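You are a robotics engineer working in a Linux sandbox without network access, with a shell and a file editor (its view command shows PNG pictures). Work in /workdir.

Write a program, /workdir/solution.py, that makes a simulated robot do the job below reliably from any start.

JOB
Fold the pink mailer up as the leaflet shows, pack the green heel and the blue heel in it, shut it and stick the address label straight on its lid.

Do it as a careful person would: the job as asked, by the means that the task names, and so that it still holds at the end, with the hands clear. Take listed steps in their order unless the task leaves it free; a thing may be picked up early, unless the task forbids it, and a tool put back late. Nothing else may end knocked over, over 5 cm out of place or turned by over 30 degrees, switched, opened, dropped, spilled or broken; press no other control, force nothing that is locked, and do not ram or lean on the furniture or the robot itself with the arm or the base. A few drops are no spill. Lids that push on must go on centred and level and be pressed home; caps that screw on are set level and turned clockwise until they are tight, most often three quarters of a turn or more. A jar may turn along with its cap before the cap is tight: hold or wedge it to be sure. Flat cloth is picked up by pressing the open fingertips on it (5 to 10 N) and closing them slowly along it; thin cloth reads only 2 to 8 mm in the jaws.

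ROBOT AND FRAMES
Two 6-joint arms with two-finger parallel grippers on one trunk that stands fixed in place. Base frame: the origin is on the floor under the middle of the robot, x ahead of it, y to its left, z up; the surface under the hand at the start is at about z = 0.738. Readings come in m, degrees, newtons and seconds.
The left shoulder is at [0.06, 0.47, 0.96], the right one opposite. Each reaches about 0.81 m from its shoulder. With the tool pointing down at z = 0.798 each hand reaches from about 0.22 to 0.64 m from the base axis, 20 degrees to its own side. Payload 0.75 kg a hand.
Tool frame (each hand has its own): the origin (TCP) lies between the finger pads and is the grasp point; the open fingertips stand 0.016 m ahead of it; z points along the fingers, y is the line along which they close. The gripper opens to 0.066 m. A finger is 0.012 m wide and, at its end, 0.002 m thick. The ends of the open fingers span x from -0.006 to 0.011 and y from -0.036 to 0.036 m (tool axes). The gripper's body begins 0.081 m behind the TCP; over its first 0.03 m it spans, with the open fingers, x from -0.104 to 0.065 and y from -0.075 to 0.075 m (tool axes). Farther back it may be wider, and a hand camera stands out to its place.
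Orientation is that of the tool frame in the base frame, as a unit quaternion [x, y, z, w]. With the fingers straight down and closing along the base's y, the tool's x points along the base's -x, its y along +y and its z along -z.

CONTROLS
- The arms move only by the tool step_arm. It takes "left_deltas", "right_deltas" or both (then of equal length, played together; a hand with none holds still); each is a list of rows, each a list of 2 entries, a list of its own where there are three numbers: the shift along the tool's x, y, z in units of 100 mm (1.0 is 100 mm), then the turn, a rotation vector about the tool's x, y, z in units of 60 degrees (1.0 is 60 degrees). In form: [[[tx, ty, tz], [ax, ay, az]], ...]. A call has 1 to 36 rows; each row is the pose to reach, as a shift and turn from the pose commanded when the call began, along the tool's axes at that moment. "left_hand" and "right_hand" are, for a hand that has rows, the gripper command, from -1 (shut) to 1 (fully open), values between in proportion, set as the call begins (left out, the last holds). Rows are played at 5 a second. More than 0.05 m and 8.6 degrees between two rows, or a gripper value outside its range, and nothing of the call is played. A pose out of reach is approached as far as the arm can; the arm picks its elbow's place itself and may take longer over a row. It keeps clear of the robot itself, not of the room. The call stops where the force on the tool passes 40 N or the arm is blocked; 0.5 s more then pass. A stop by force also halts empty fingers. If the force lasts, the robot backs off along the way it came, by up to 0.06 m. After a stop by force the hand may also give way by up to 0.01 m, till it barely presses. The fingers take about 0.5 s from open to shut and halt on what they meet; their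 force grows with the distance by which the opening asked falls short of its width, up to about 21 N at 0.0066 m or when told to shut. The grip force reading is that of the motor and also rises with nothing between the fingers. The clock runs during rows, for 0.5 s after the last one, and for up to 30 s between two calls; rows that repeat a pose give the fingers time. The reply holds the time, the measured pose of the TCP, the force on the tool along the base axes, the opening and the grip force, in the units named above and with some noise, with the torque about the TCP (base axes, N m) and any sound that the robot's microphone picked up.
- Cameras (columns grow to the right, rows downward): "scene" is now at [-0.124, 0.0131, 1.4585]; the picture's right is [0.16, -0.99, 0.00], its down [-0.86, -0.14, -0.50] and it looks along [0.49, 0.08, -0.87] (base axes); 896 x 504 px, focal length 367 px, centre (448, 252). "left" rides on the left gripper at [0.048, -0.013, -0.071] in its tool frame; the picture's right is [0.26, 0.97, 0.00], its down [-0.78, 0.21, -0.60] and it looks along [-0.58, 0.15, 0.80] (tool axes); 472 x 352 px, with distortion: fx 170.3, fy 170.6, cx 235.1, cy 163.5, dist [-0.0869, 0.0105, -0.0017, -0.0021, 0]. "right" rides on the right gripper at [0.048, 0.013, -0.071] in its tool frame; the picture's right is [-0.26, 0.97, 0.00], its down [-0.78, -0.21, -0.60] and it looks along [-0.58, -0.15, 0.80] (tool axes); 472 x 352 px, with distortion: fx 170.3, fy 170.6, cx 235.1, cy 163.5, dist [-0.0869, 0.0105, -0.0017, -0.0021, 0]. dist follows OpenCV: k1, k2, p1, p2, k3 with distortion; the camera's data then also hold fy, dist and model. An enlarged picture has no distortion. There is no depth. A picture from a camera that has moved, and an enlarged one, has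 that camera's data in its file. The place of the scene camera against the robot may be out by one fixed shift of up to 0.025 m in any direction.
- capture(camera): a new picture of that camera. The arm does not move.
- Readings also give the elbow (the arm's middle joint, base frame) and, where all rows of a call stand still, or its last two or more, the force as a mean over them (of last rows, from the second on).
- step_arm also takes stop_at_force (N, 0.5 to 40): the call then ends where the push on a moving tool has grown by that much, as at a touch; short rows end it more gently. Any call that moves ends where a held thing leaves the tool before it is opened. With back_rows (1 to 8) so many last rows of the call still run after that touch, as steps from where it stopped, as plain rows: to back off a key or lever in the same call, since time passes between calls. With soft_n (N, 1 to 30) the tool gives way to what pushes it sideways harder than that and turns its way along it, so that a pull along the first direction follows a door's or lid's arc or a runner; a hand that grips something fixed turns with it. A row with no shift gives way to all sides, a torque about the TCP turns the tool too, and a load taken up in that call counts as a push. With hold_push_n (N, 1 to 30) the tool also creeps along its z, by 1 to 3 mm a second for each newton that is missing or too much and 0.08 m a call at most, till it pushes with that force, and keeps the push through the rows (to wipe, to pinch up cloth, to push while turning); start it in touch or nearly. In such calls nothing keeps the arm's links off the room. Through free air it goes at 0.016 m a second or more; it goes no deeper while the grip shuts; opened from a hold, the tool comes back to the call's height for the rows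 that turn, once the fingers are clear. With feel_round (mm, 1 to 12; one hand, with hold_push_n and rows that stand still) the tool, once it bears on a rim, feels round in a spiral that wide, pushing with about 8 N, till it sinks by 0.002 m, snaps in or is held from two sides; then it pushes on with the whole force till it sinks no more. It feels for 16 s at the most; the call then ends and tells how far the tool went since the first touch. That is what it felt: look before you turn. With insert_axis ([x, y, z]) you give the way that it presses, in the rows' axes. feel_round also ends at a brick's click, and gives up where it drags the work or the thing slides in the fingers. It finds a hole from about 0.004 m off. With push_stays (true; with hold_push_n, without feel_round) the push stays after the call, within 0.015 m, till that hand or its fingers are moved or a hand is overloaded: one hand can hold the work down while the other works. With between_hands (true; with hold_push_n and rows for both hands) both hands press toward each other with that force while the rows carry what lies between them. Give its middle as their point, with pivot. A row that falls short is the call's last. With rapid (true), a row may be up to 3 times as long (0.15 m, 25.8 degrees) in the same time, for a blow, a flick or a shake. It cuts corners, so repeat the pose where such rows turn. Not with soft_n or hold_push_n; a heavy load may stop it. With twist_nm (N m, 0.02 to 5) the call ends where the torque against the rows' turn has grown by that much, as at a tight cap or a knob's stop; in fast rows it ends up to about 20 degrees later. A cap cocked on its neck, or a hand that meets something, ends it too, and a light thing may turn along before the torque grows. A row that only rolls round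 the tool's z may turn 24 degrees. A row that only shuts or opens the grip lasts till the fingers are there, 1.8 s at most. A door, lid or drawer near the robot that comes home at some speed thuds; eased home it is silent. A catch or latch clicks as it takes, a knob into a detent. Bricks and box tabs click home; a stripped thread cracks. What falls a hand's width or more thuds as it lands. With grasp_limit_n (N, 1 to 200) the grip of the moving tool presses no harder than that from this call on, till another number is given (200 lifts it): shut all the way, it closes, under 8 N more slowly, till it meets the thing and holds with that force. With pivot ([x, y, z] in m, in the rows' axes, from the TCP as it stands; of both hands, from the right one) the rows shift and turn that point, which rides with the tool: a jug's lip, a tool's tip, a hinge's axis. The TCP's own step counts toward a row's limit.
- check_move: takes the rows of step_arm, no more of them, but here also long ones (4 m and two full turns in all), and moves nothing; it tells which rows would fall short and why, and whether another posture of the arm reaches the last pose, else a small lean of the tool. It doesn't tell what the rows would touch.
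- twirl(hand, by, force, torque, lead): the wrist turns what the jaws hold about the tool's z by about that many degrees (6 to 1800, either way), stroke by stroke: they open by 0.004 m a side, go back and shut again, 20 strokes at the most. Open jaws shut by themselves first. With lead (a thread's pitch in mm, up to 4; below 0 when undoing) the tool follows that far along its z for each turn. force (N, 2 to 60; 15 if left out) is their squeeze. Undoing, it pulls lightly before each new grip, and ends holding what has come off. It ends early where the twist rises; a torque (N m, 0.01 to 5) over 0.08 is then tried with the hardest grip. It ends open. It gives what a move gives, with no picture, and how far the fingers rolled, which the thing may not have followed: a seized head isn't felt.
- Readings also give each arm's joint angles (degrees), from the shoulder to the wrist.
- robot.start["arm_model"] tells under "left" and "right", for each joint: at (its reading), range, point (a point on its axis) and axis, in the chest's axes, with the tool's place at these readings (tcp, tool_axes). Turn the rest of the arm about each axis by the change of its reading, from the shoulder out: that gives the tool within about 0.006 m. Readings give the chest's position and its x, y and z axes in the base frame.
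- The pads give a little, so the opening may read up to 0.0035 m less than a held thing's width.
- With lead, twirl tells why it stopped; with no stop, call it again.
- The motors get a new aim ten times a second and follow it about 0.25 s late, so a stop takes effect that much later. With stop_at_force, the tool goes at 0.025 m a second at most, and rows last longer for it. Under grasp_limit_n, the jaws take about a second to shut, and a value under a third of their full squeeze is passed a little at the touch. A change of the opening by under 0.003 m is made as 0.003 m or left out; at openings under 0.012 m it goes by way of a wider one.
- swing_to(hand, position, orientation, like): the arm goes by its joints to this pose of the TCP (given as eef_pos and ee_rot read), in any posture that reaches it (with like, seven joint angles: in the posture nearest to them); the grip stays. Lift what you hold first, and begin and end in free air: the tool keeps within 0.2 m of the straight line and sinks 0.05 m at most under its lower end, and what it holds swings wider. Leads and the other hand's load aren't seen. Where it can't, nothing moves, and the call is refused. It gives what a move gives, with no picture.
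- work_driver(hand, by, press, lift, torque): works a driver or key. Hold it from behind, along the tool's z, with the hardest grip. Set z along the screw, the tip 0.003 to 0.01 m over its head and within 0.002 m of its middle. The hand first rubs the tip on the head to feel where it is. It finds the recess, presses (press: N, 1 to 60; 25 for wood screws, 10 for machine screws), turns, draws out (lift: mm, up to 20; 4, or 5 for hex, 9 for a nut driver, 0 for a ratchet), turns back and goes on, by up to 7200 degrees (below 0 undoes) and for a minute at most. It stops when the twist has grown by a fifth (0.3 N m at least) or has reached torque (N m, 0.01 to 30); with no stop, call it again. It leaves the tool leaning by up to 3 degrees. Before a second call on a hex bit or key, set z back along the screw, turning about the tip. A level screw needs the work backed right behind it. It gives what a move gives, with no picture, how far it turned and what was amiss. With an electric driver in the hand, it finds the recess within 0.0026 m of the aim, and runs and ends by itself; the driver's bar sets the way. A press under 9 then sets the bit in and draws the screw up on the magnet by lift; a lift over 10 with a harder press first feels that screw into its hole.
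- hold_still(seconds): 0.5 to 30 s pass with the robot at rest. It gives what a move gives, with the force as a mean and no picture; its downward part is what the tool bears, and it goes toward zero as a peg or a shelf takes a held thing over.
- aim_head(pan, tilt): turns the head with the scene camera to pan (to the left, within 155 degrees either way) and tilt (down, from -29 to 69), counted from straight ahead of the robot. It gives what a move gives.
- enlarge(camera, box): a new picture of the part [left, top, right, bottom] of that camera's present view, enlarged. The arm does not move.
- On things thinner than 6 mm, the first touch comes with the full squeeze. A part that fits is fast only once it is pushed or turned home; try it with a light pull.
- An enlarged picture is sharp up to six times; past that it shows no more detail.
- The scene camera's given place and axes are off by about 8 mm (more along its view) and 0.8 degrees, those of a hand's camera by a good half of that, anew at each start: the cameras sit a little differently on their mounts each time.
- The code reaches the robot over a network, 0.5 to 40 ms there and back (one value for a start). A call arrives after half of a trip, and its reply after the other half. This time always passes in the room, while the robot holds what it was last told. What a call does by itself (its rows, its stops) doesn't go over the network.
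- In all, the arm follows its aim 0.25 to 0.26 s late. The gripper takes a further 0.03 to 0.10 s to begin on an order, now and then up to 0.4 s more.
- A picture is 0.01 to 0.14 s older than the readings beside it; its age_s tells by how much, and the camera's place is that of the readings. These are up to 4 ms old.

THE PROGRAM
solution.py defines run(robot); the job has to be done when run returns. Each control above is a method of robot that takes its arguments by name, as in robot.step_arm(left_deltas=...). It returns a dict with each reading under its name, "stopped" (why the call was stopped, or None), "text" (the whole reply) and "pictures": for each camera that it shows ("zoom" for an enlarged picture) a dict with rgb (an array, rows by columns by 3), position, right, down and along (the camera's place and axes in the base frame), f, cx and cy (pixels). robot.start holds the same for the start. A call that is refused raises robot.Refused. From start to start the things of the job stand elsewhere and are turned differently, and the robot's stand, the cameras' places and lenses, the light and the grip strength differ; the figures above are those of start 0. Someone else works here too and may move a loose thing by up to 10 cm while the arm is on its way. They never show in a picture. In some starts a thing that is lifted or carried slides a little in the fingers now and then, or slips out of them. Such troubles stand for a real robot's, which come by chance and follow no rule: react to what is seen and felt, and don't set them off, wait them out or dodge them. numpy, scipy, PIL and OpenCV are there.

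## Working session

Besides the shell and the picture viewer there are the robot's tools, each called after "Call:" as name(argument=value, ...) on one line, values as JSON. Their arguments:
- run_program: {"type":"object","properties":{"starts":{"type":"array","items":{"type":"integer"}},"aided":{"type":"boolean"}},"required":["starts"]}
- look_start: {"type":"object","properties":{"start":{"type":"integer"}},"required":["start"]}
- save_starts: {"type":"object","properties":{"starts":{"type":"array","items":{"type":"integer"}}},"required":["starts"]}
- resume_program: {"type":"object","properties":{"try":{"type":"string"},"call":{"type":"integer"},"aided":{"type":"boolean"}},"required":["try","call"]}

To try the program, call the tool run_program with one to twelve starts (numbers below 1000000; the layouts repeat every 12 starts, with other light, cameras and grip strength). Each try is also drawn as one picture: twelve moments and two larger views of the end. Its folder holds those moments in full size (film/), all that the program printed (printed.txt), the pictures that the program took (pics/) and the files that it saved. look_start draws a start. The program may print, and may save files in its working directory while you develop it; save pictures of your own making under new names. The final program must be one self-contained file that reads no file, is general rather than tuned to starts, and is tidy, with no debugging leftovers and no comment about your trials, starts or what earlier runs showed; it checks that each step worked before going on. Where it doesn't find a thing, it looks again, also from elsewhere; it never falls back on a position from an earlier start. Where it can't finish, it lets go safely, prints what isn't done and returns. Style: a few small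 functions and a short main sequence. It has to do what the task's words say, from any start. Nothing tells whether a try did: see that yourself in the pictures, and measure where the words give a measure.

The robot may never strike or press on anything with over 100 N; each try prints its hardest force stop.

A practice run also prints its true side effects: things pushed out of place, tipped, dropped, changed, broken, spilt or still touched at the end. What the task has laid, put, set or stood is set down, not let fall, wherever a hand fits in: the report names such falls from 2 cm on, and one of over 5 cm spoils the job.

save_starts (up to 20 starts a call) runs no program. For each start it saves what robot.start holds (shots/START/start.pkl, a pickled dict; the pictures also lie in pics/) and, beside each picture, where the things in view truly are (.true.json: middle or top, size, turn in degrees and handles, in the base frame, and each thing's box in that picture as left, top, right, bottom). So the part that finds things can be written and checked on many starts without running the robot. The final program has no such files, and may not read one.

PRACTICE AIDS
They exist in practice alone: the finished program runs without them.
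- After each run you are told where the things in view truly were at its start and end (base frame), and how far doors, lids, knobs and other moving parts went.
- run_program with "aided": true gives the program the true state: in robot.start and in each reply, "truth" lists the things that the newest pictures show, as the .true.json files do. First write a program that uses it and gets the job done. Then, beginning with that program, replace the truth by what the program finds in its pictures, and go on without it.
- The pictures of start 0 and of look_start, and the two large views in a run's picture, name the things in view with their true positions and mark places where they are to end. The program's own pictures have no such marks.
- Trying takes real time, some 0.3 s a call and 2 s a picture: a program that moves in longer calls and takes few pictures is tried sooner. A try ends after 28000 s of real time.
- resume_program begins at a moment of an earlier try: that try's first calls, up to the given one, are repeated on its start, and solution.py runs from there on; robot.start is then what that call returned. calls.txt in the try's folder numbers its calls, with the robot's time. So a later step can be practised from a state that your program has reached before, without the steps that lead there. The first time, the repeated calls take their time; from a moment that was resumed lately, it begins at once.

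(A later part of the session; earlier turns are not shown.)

View /workdir/pics/m.png

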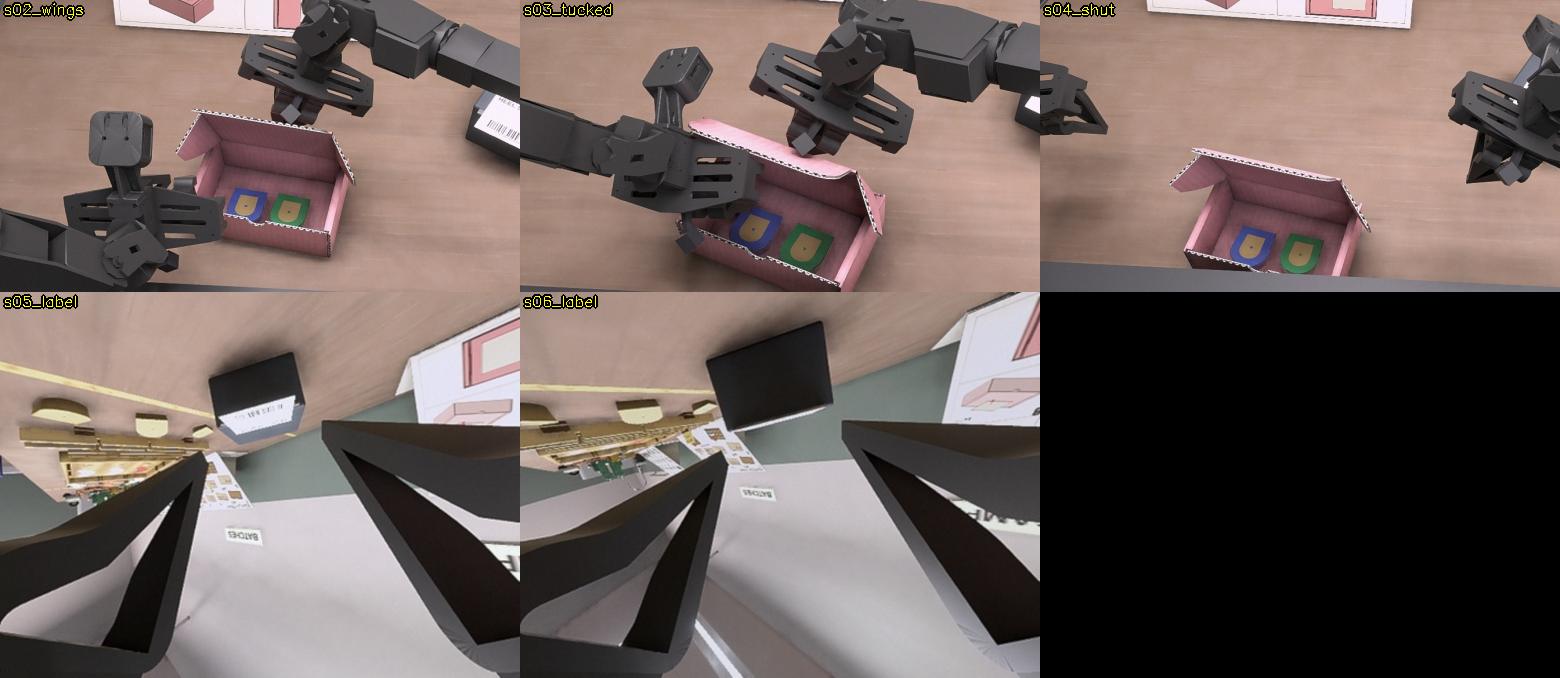

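```bash
cd /workdir; ls dev; wc -l dev/*.py
```

```text
004_start16.pkl
004_start3.pkl
base0.py
build.py
calfit.py
calfit2.py
clash.py
d_dev.py
dry.py
e1.py
e10.py
e11.py
e12.py
e13.py
e14.py
e15.py
e16.py
e17.py
e18.py
e19.py
e2.py
e20.py
e21.py
e3.py
e4.py
e5.py
e6.py
e7.py
e8.py
e9.py
flat.py
kfit.py
kfit2.py
kfit3.py
kfit4.py
kin.py
lay.py
lib.py
mont.py
p1_math.py
p25_box.py
p2_rig.py
p3_see.py
p5_moves.py
plate.py
rect.py
s2.py
servo.py
show.sh
t1.py
t2.py
t3.py
tips.py
x_common.py
    10 dev/base0.py
    12 dev/build.py
    34 dev/calfit.py
    34 dev/calfit2.py
    36 dev/clash.py
   147 dev/d_dev.py
    22 dev/dry.py
    37 dev/e1.py
    31 dev/e10.py
    33 dev/e11.py
    26 dev/e12.py
    19 dev/e13.py
    24 dev/e14.py
     8 dev/e15.py
     9 dev/e16.py
    10 dev/e17.py
     8 dev/e18.py
    14 dev/e19.py
    16 dev/e2.py
    17 dev/e20.py
    10 dev/e21.py
    15 dev/e3.py
    16 dev/e4.py
    14 dev/e5.py
    27 dev/e6.py
    18 dev/e7.py
    14 dev/e8.py
    29 dev/e9.py
    66 dev/flat.py
    14 dev/kfit.py
    20 dev/kfit2.py
    17 dev/kfit3.py
    10 dev/kfit4.py
    52 dev/kin.py
    18 dev/lay.py
  1061 dev/lib.py
    16 dev/mont.py
   142 dev/p1_math.py
    45 dev/p25_box.py
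   179 dev/p2_rig.py
    96 dev/p3_see.py
   420 dev/p5_moves.py
    16 dev/plate.py
    16 dev/rect.py
     8 dev/s2.py
    32 dev/servo.py
     8 dev/t1.py
     7 dev/t2.py
    10 dev/t3.py
    16 dev/tips.py
    29 dev/x_common.py
  2988 total
```

```bash
cd /workdir/dev; cat p1_math.py p2_rig.py p25_box.py
```

```text
from functools import partial

import cv2
import numpy as np
from scipy.ndimage import map_coordinates
from scipy.optimize import least_squares
from scipy.spatial.transform import Rotation

inv, norm, rad, deg = np.linalg.inv, np.linalg.norm, np.radians, np.degrees


class Failed(Exception):
    """A step could not be done."""


# ---------------------------------------------------------------- geometry

def vec(*a):
    return np.array(a, float)


def unit(v):
    return np.asarray(v, float) / norm(v)


def turn(rotvec):
    return cv2.Rodrigues(np.array(rotvec, float))[0]


def rx(a):
    c, s = np.cos(a), np.sin(a)
    return np.array([[1, 0, 0], [0, c, -s], [0, s, c]])


def ry(a):
    c, s = np.cos(a), np.sin(a)
    return np.array([[c, 0, s], [0, 1, 0], [-s, 0, c]])


def rz(a):
    c, s = np.cos(a), np.sin(a)
    return np.array([[c, -s, 0], [s, c, 0], [0, 0, 1]])


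def rotvec(M):
    return Rotation.from_matrix(M).as_rotvec()


def pose(p=(0, 0, 0), M=np.eye(3)):
    T = np.eye(4)
    T[:3, :3], T[:3, 3] = M, p
    return T


def small(x):
    """The pose made of a shift and a rotation vector."""
    return pose(x[:3], turn(x[3:6]))


def apply(T, points):
    return points @ T[:3, :3].T + T[:3, 3]


def axes(z, y):
    """Tool axes with the fingers along z, closing as nearly as may be along y."""
    z = unit(z)
    y = unit(y - z * (z @ y))
    return np.column_stack([np.cross(y, z), y, z])


def blend(A, B, t):
    return pose(A[:3, 3] * (1 - t) + B[:3, 3] * t, A[:3, :3] @ turn(t * rotvec(A[:3, :3].T @ B[:3, :3])))


def steps(A, B, step, degrees=6):
    angle = deg(norm(rotvec(A[:3, :3].T @ B[:3, :3])))
    return int(np.ceil(max(norm(A[:3, 3] - B[:3, 3]) / step, angle / degrees, 1)))


def line(A, B, step=0.03):
    n = steps(A, B, step)
    return [blend(A, B, (i + 1) / n) for i in range(n)]


# ---------------------------------------------------------------- arms

SIDE = {'left': -1, 'right': 1}
TOOL = np.array([[0, 0, 1], [0, 1, 0], [-1, 0, 0.]])
TIP = pose((0.0035, 0, 0.016))
LIMITS = rad([[-175, 175], [-104, 70], [18, 175], [-175, 175], [-105, 126], [-175, 175]])


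def shoulder(side):
    return vec(0.06, -0.47 * side, 0.96)


def links(side, q):
    """The tool's pose, and a point and a direction of each joint's axis."""
    p, waist = shoulder(side), rz(side * q[0])
    upper = waist @ ry(q[1])
    fore = upper @ ry(q[2] - np.pi / 2)
    roll = fore @ rx(side * q[3])
    hand = roll @ ry(q[4])
    elbow = p + upper @ vec(0.06, 0, 0.3)
    wrist = elbow + 0.3 * fore[:, 0]
    T = pose(wrist + 0.2 * hand[:, 0], hand @ rx(side * q[5]) @ TOOL)
    return T, np.array([p, p, elbow, wrist, wrist, wrist]), np.array(
        [side * waist[:, 2], upper[:, 1], fore[:, 1], side * fore[:, 0], roll[:, 1], side * hand[:, 0]])


def fk(side, q):
    return links(side, q)[0]


def ik(side, T, near):
    w = T[:3, 3] - 0.2 * T[:3, 2] - shoulder(side)
    a, bend = np.hypot(0.06, 0.3), np.arctan2(0.06, 0.3)
    d = np.clip(norm(w), 0.05, a + 0.2999)
    waist = np.arctan2(w[1], w[0])
    q1 = np.arctan2(np.hypot(w[0], w[1]), w[2]) - np.arccos((a * a + d * d - 0.09) / (2 * a * d)) - bend
    q2 = np.pi - np.arccos((a * a + 0.09 - d * d) / (0.6 * a)) + bend
    N = (rz(waist) @ ry(q1 + q2 - np.pi / 2)).T @ T[:3, :3] @ TOOL.T
    both = [vec(side * waist, q1, q2, side * np.arctan2(k * N[1, 0], -k * N[2, 0]),
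                k * np.arccos(np.clip(N[0, 0], -1, 1)), side * np.arctan2(k * N[0, 1], k * N[0, 2])) for k in (1, -1)]
    return min(both, key=lambda q: abs(q[3] - near[3]) + abs(q[4] - near[4]))


def slack(q):
    """Degrees left to the nearest joint limit."""
    return deg(min((q - LIMITS[:, 0]).min(), (LIMITS[:, 1] - q).min()))


def jacobian(side, q):
    T, points, dirs = links(side, q)
    return np.cross(dirs, apply(T, TIP[:3, 3]) - points).T


def weight(side, q):
    """The torque of the arm's own weight at each joint."""
    T, points, dirs = links(side, q)
    masses = [(1, points[2], 0.7), (2, points[3], 0.7), (5, T[:3, 3] - 0.11 * T[:3, 2] - 0.01 * T[:3, 0], 0.7)]
    return sum(np.cross(dirs, p - points)[:, 2] * -9.81 * m * (np.arange(6) <= last) for last, p, m in masses)


# How far each joint rests off its command: fixed sag, sag per load, friction, friction per load.
SERVO = rad([[0, 0.2, 0, 0, 0, 0], [0, 0.14, 0.12, 0.2, 0.2, 0], [0.17, 0.7, 0.4, 0.2, 0.25, 0.2], [0, 0.047, 0.04, 0, 0, 0]])
GIVE = rad([0.3, 0.14, 0.13, 1.15, 0.45, 0])


class Arm:
    """One arm: how its readings relate to the truth, and how it trails its command."""
    adrift = False

    def __init__(self, name):
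        self.name, self.side = name, SIDE[name]
        self.error = np.zeros(18)
        self.servo = SERVO.copy()
        self.offset, self.push = np.zeros(3), np.zeros(3)
        self.command = self.goal = self.aim = self.q = self.width = None
        self.way = np.zeros(6)

    def base(self, error):
        return pose(shoulder(self.side)) @ small(error[6:12]) @ pose(-shoulder(self.side))

    def tool(self, q, error):
        return self.base(error) @ fk(self.side, q + error[:6])

    def tip(self, q=None):
        """The true pose of the point midway between the fingertips."""
        return self.tool(self.q if q is None else q, self.error) @ TIP

    def posture(self, tip):
        """Joint angles for a tip pose, with the wrist the way round that leaves the most room."""
        T = inv(self.base(self.error)) @ tip @ inv(TIP)
        both = [ik(self.side, T, vec(0, 0, 0, 0, k * 9, 0)) - self.error[:6] for k in (1, -1)]
        return min(both, key=lambda q: abs(q[3]) + 0.3 * abs(q[5]) + 9 * (slack(np.r_[q[:2], 1, q[3:]]) < 12))

    def follow(self, tip, near):
        """The joints close to near that put the tip in place; its direction gives way at a limit or a straight wrist."""
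        q, base = near.copy(), self.base(self.error)
        target = inv(base) @ tip
        for _ in range(12):
            T, points, dirs = links(self.side, q + self.error[:6])
            T = T @ TIP
            over = np.clip(q, LIMITS[:, 0] + 0.07, LIMITS[:, 1] - 0.07) - q
            J = np.vstack([np.cross(dirs, T[:3, 3] - points).T * 200, dirs.T, np.eye(6) * 0.08, np.diag(over != 0) * 3])
            e = np.r_[(target[:3, 3] - T[:3, 3]) * 200, rotvec(target[:3, :3] @ T[:3, :3].T), (near - q) * 0.08, over * 3]
            step = np.linalg.lstsq(J, e, rcond=None)[0]
            q += step * min(1, 0.3 / (abs(step).max() + 1e-9))
            if abs(step).max() < 2e-4:
                break
        return q

    def order(self, q, way):
        """The pose to command so that the joints come to q, moving in the directions way."""
        return fk(self.side, q - (self.servo * self.loads(q, way)).sum(0) + GIVE * (self.push @ jacobian(self.side, q)))

    def loads(self, q, way):
        torque = weight(self.side, q)
        return np.array([np.ones(6), torque, -way, -way * abs(torque)])

    def rows(self, commands):
        moves = [inv(self.command) @ T for T in commands]
        self.command = commands[-1]
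        return [[(D[:3, 3] * 10).tolist(), (rotvec(D[:3, :3]) * 3 / np.pi).tolist()] for D in moves]


class Rig:
    """The robot, moved by true fingertip poses."""

    def __init__(self, robot):
        self.robot = robot
        self.left, self.right = Arm('left'), Arm('right')
        self.arms = (self.left, self.right)
        self.clicks = 0
        self.note(robot.start)

    def note(self, reply):
        self.reply = reply
        self.clicks += reply['text'].count('click')
        for arm in self.arms:
            if arm.name + '_eef_pos' in reply:
                read = np.delete(rad(reply[arm.name + '_joint angles']), 2)
                M = Rotation.from_quat(reply[arm.name + '_ee_rot']).as_matrix()
                arm.q = ik(arm.side, pose(reply[arm.name + '_eef_pos'], M), read)
                arm.width, arm.squeeze = reply[arm.name + '_width'], reply[arm.name + '_grip_force']
                arm.force = vec(*reply[arm.name + '_ft_force'])
        return reply

    def swing(self, arm, q):
        arm.command, arm.aim, arm.goal = arm.order(q, np.zeros(6)), q, arm.tip(q)
        arm.offset, arm.adrift = np.zeros(3), False
        self.note(self.robot.swing_to(
            hand=arm.name, position=arm.command[:3, 3].tolist(), like=np.insert(deg(q), 2, 0).tolist(),
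            orientation=Rotation.from_matrix(arm.command[:3, :3]).as_quat().tolist()))

    def send(self, plans, grips=None, force=200):
        """Plays joint paths, {arm: (joints, ways)}, of equal length."""
        orders = {arm: [arm.command] for arm in plans}
        for row in zip(*([arm.order(*step) for step in zip(*plan)] for arm, plan in plans.items())):
            n = max(steps(done[-1], T, 0.045, 8) for done, T in zip(orders.values(), row))
            for done, T in zip(orders.values(), row):
                done += [blend(done[-1], T, (i + 1) / n) for i in range(n)]
        for i in range(1, len(done), 36):
            call = {arm.name + '_deltas': arm.rows(done[i:i + 36]) for arm, done in orders.items()}
            call.update({arm.name + '_hand': float(np.clip(w / 0.033 - 1, -1, 1)) for arm, w in (grips or {}).items()})
            reply = self.note(self.robot.step_arm(**call, **({'grasp_limit_n': force} if grips else {})))
            self.trace(plans, reply)
            if reply['stopped'] or 'out of reach' in reply['text']:
                for arm in self.arms:
                    arm.command, arm.adrift = fk(arm.side, arm.q), True
                if 'left the tool' not in reply['text']:
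                    raise Failed(reply['stopped'] or 'a pose was out of reach')
                return self.send({arm: ([arm.aim] * 2, [arm.way] * 2) for arm in self.arms})

    def trace(self, plans, reply):
        pass

    def play(self, paths, grips=None, rest=1):
        """Runs the tips along paths, {arm: poses}; a shorter path waits at its end."""
        routes = {}
        for arm, path in paths.items():
            routes[arm] = [arm.aim]
            for T in path:
                q = arm.follow(pose(arm.offset) @ T, routes[arm][-1])
                if slack(q) < -2 or norm(rotvec(arm.tip(q)[:3, :3].T @ T[:3, :3])) > rad(12):
                    raise Failed(f'the {arm.name} hand cannot reach {T[:3, 3].round(3)} {deg(q).round()}')
                routes[arm].append(q)
            arm.goal = path[-1]
        self.run({arm: route[1:] for arm, route in routes.items()}, grips, rest)

    def run(self, routes, grips=None, rest=1):
        count, plans = max(map(len, routes.values())) + rest, {}
        for arm, route in routes.items():
            joints, ways = route + route[-1:] * (count - len(route)), []
            for q in joints:
                arm.way, arm.aim = np.clip(arm.way + (q - arm.aim) / rad(0.05), -1, 1), q
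                ways.append(arm.way)
            plans[arm] = (joints, ways)
        self.send(plans, grips)

    def travel(self, arm, T, grip=None):
        """A free move, even in the joints."""
        arm.offset = np.zeros(3)
        if arm.adrift:
            self.swing(arm, arm.aim)
        q = arm.follow(T, arm.posture(T))
        n = int(max(steps(arm.goal, T, 0.028), deg(abs(q - arm.aim).max()) / 6) * 1.2) + 1
        arm.goal = T
        self.run({arm: list(np.linspace(arm.aim, q, n + 1)[1:])}, None if grip is None else {arm: grip})

    def go(self, arm, *poses, step=0.03, grip=None, rest=1):
        path = [arm.goal]
        for T in poses:
            path += line(path[-1], T, step)
        self.play({arm: path[1:]}, None if grip is None else {arm: grip}, rest)

    def grip(self, arm, width, rows=4, force=200):
        self.send({arm: ([arm.aim] * rows, [arm.way] * rows)}, {arm: width}, force)

    def other(self, arm):
        return self.left if arm is self.right else self.right

    def fingertip(self, arm, finger=0):
        return apply(inv(self.box) @ arm.tip(), vec(0, finger * arm.width / 2, 0)) * 1000

    def miss(self, arm):
        return arm.tip()[:3, 3] - arm.goal[:3, 3]

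    def settle(self, arm, within=0.0008):
        """Takes out what friction has left of the way, in free air."""
        for _ in range(4):
            if norm(self.miss(arm)) < within:
                break
            arm.offset = arm.offset - 0.8 * self.miss(arm)
            self.play({arm: [arm.goal]})

    def picture(self, camera, box=(0, 0, 472, 352)):
        reply = self.robot.enlarge(camera=camera, box=[int(b) for b in box])
        self.reply = reply
        return View(reply['pictures']['zoom'])


# ---------------------------------------------------------------- the mailer
# Its frame is in mm: the origin is on the table under the floor's middle, x to the right, y toward the lid.

X, Y, Z = np.eye(3)
# Each panel: the panel it hangs on, a point of its crease, the way it sticks out, its outline on the right half.
MIDDLE_PANELS = {
    'floor': (None, (0, 0), Y, [(88.3, -54), (88.3, 54)]),
    'front': ('floor', (0, -54), -Y, [(85, -54), (85, -114), (13, -114)]),
    'back': ('floor', (0, 54), Y, [(85, 54), (85, 115.3)]),
    'lid': ('back', (0, 115.3), Y, [(77, 115.3), (77, 220)]),
    'tuck': ('lid', (0, 220), Y, [(72.2, 220), (72.2, 252), (70.5, 260.4), (65.8, 267.6), (58.6, 272.3), (50.2, 274)])}
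SIDE_PANELS = {
    'front ear': ('front', (85, 0), [(85, -112.5), (109, -110.5), (134, -96.3), (134, -60.5), (130, -56.7), (85, -56.7)]),
    'back ear': ('back', (85, 0), [(85, 56.7), (130, 56.7), (134, 60.5), (134, 96.3), (109, 110.5), (85, 112.5)]),
    'outer': ('floor', (88.3, 0), [(88.3, -55.3), (149.2, -55.3), (149.2, 55.3), (88.3, 55.3)]),
    'top': ('outer', (149.2, 0), [(149.2, -51.5), (156, -51.2), (156, 51.2), (149.2, 51.5)]),
    'inner': ('top', (156, 0), [(156, -51.2), (214, -48), (214, 48), (156, 51.2)]),
    'wing': ('lid', (77, 0), [(77, 117), (87, 119), (95, 123), (105, 131), (115, 142.5), (128.3, 162), (128.3, 194.5), (77, 213)])}


def panel_table():
    """Every panel, named as (kind, side), with its parent, crease, outward way and corners."""
    table = {}
    for kind, (parent, crease, out, half) in MIDDLE_PANELS.items():
        corners = half + [(-x, y) for x, y in half[::-1]]
        table[kind, 0] = (parent and (parent, 0), vec(*crease, 1.5), out, np.array([(*p, 1.5) for p in corners]))
    for side in (-1, 1):
        for kind, (parent, crease, corners) in SIDE_PANELS.items():
            table[kind, side] = ((parent, side * (parent in SIDE_PANELS)), vec(side * crease[0], 0, 1.5), side * X,
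                                 np.array([(side * x, y, 1.5) for x, y in corners]))
    return table


PANELS = panel_table()


def folded(angles):
    """Where each panel of the flat blank goes when its creases stand at these angles."""
    places = {None: np.eye(4)}
    for name, (parent, crease, out, _) in PANELS.items():
        M = turn(np.cross(out, Z) * rad(angles.get(name, 0)))
        places[name] = places[parent] @ pose(crease - M @ crease, M)
    return places
```

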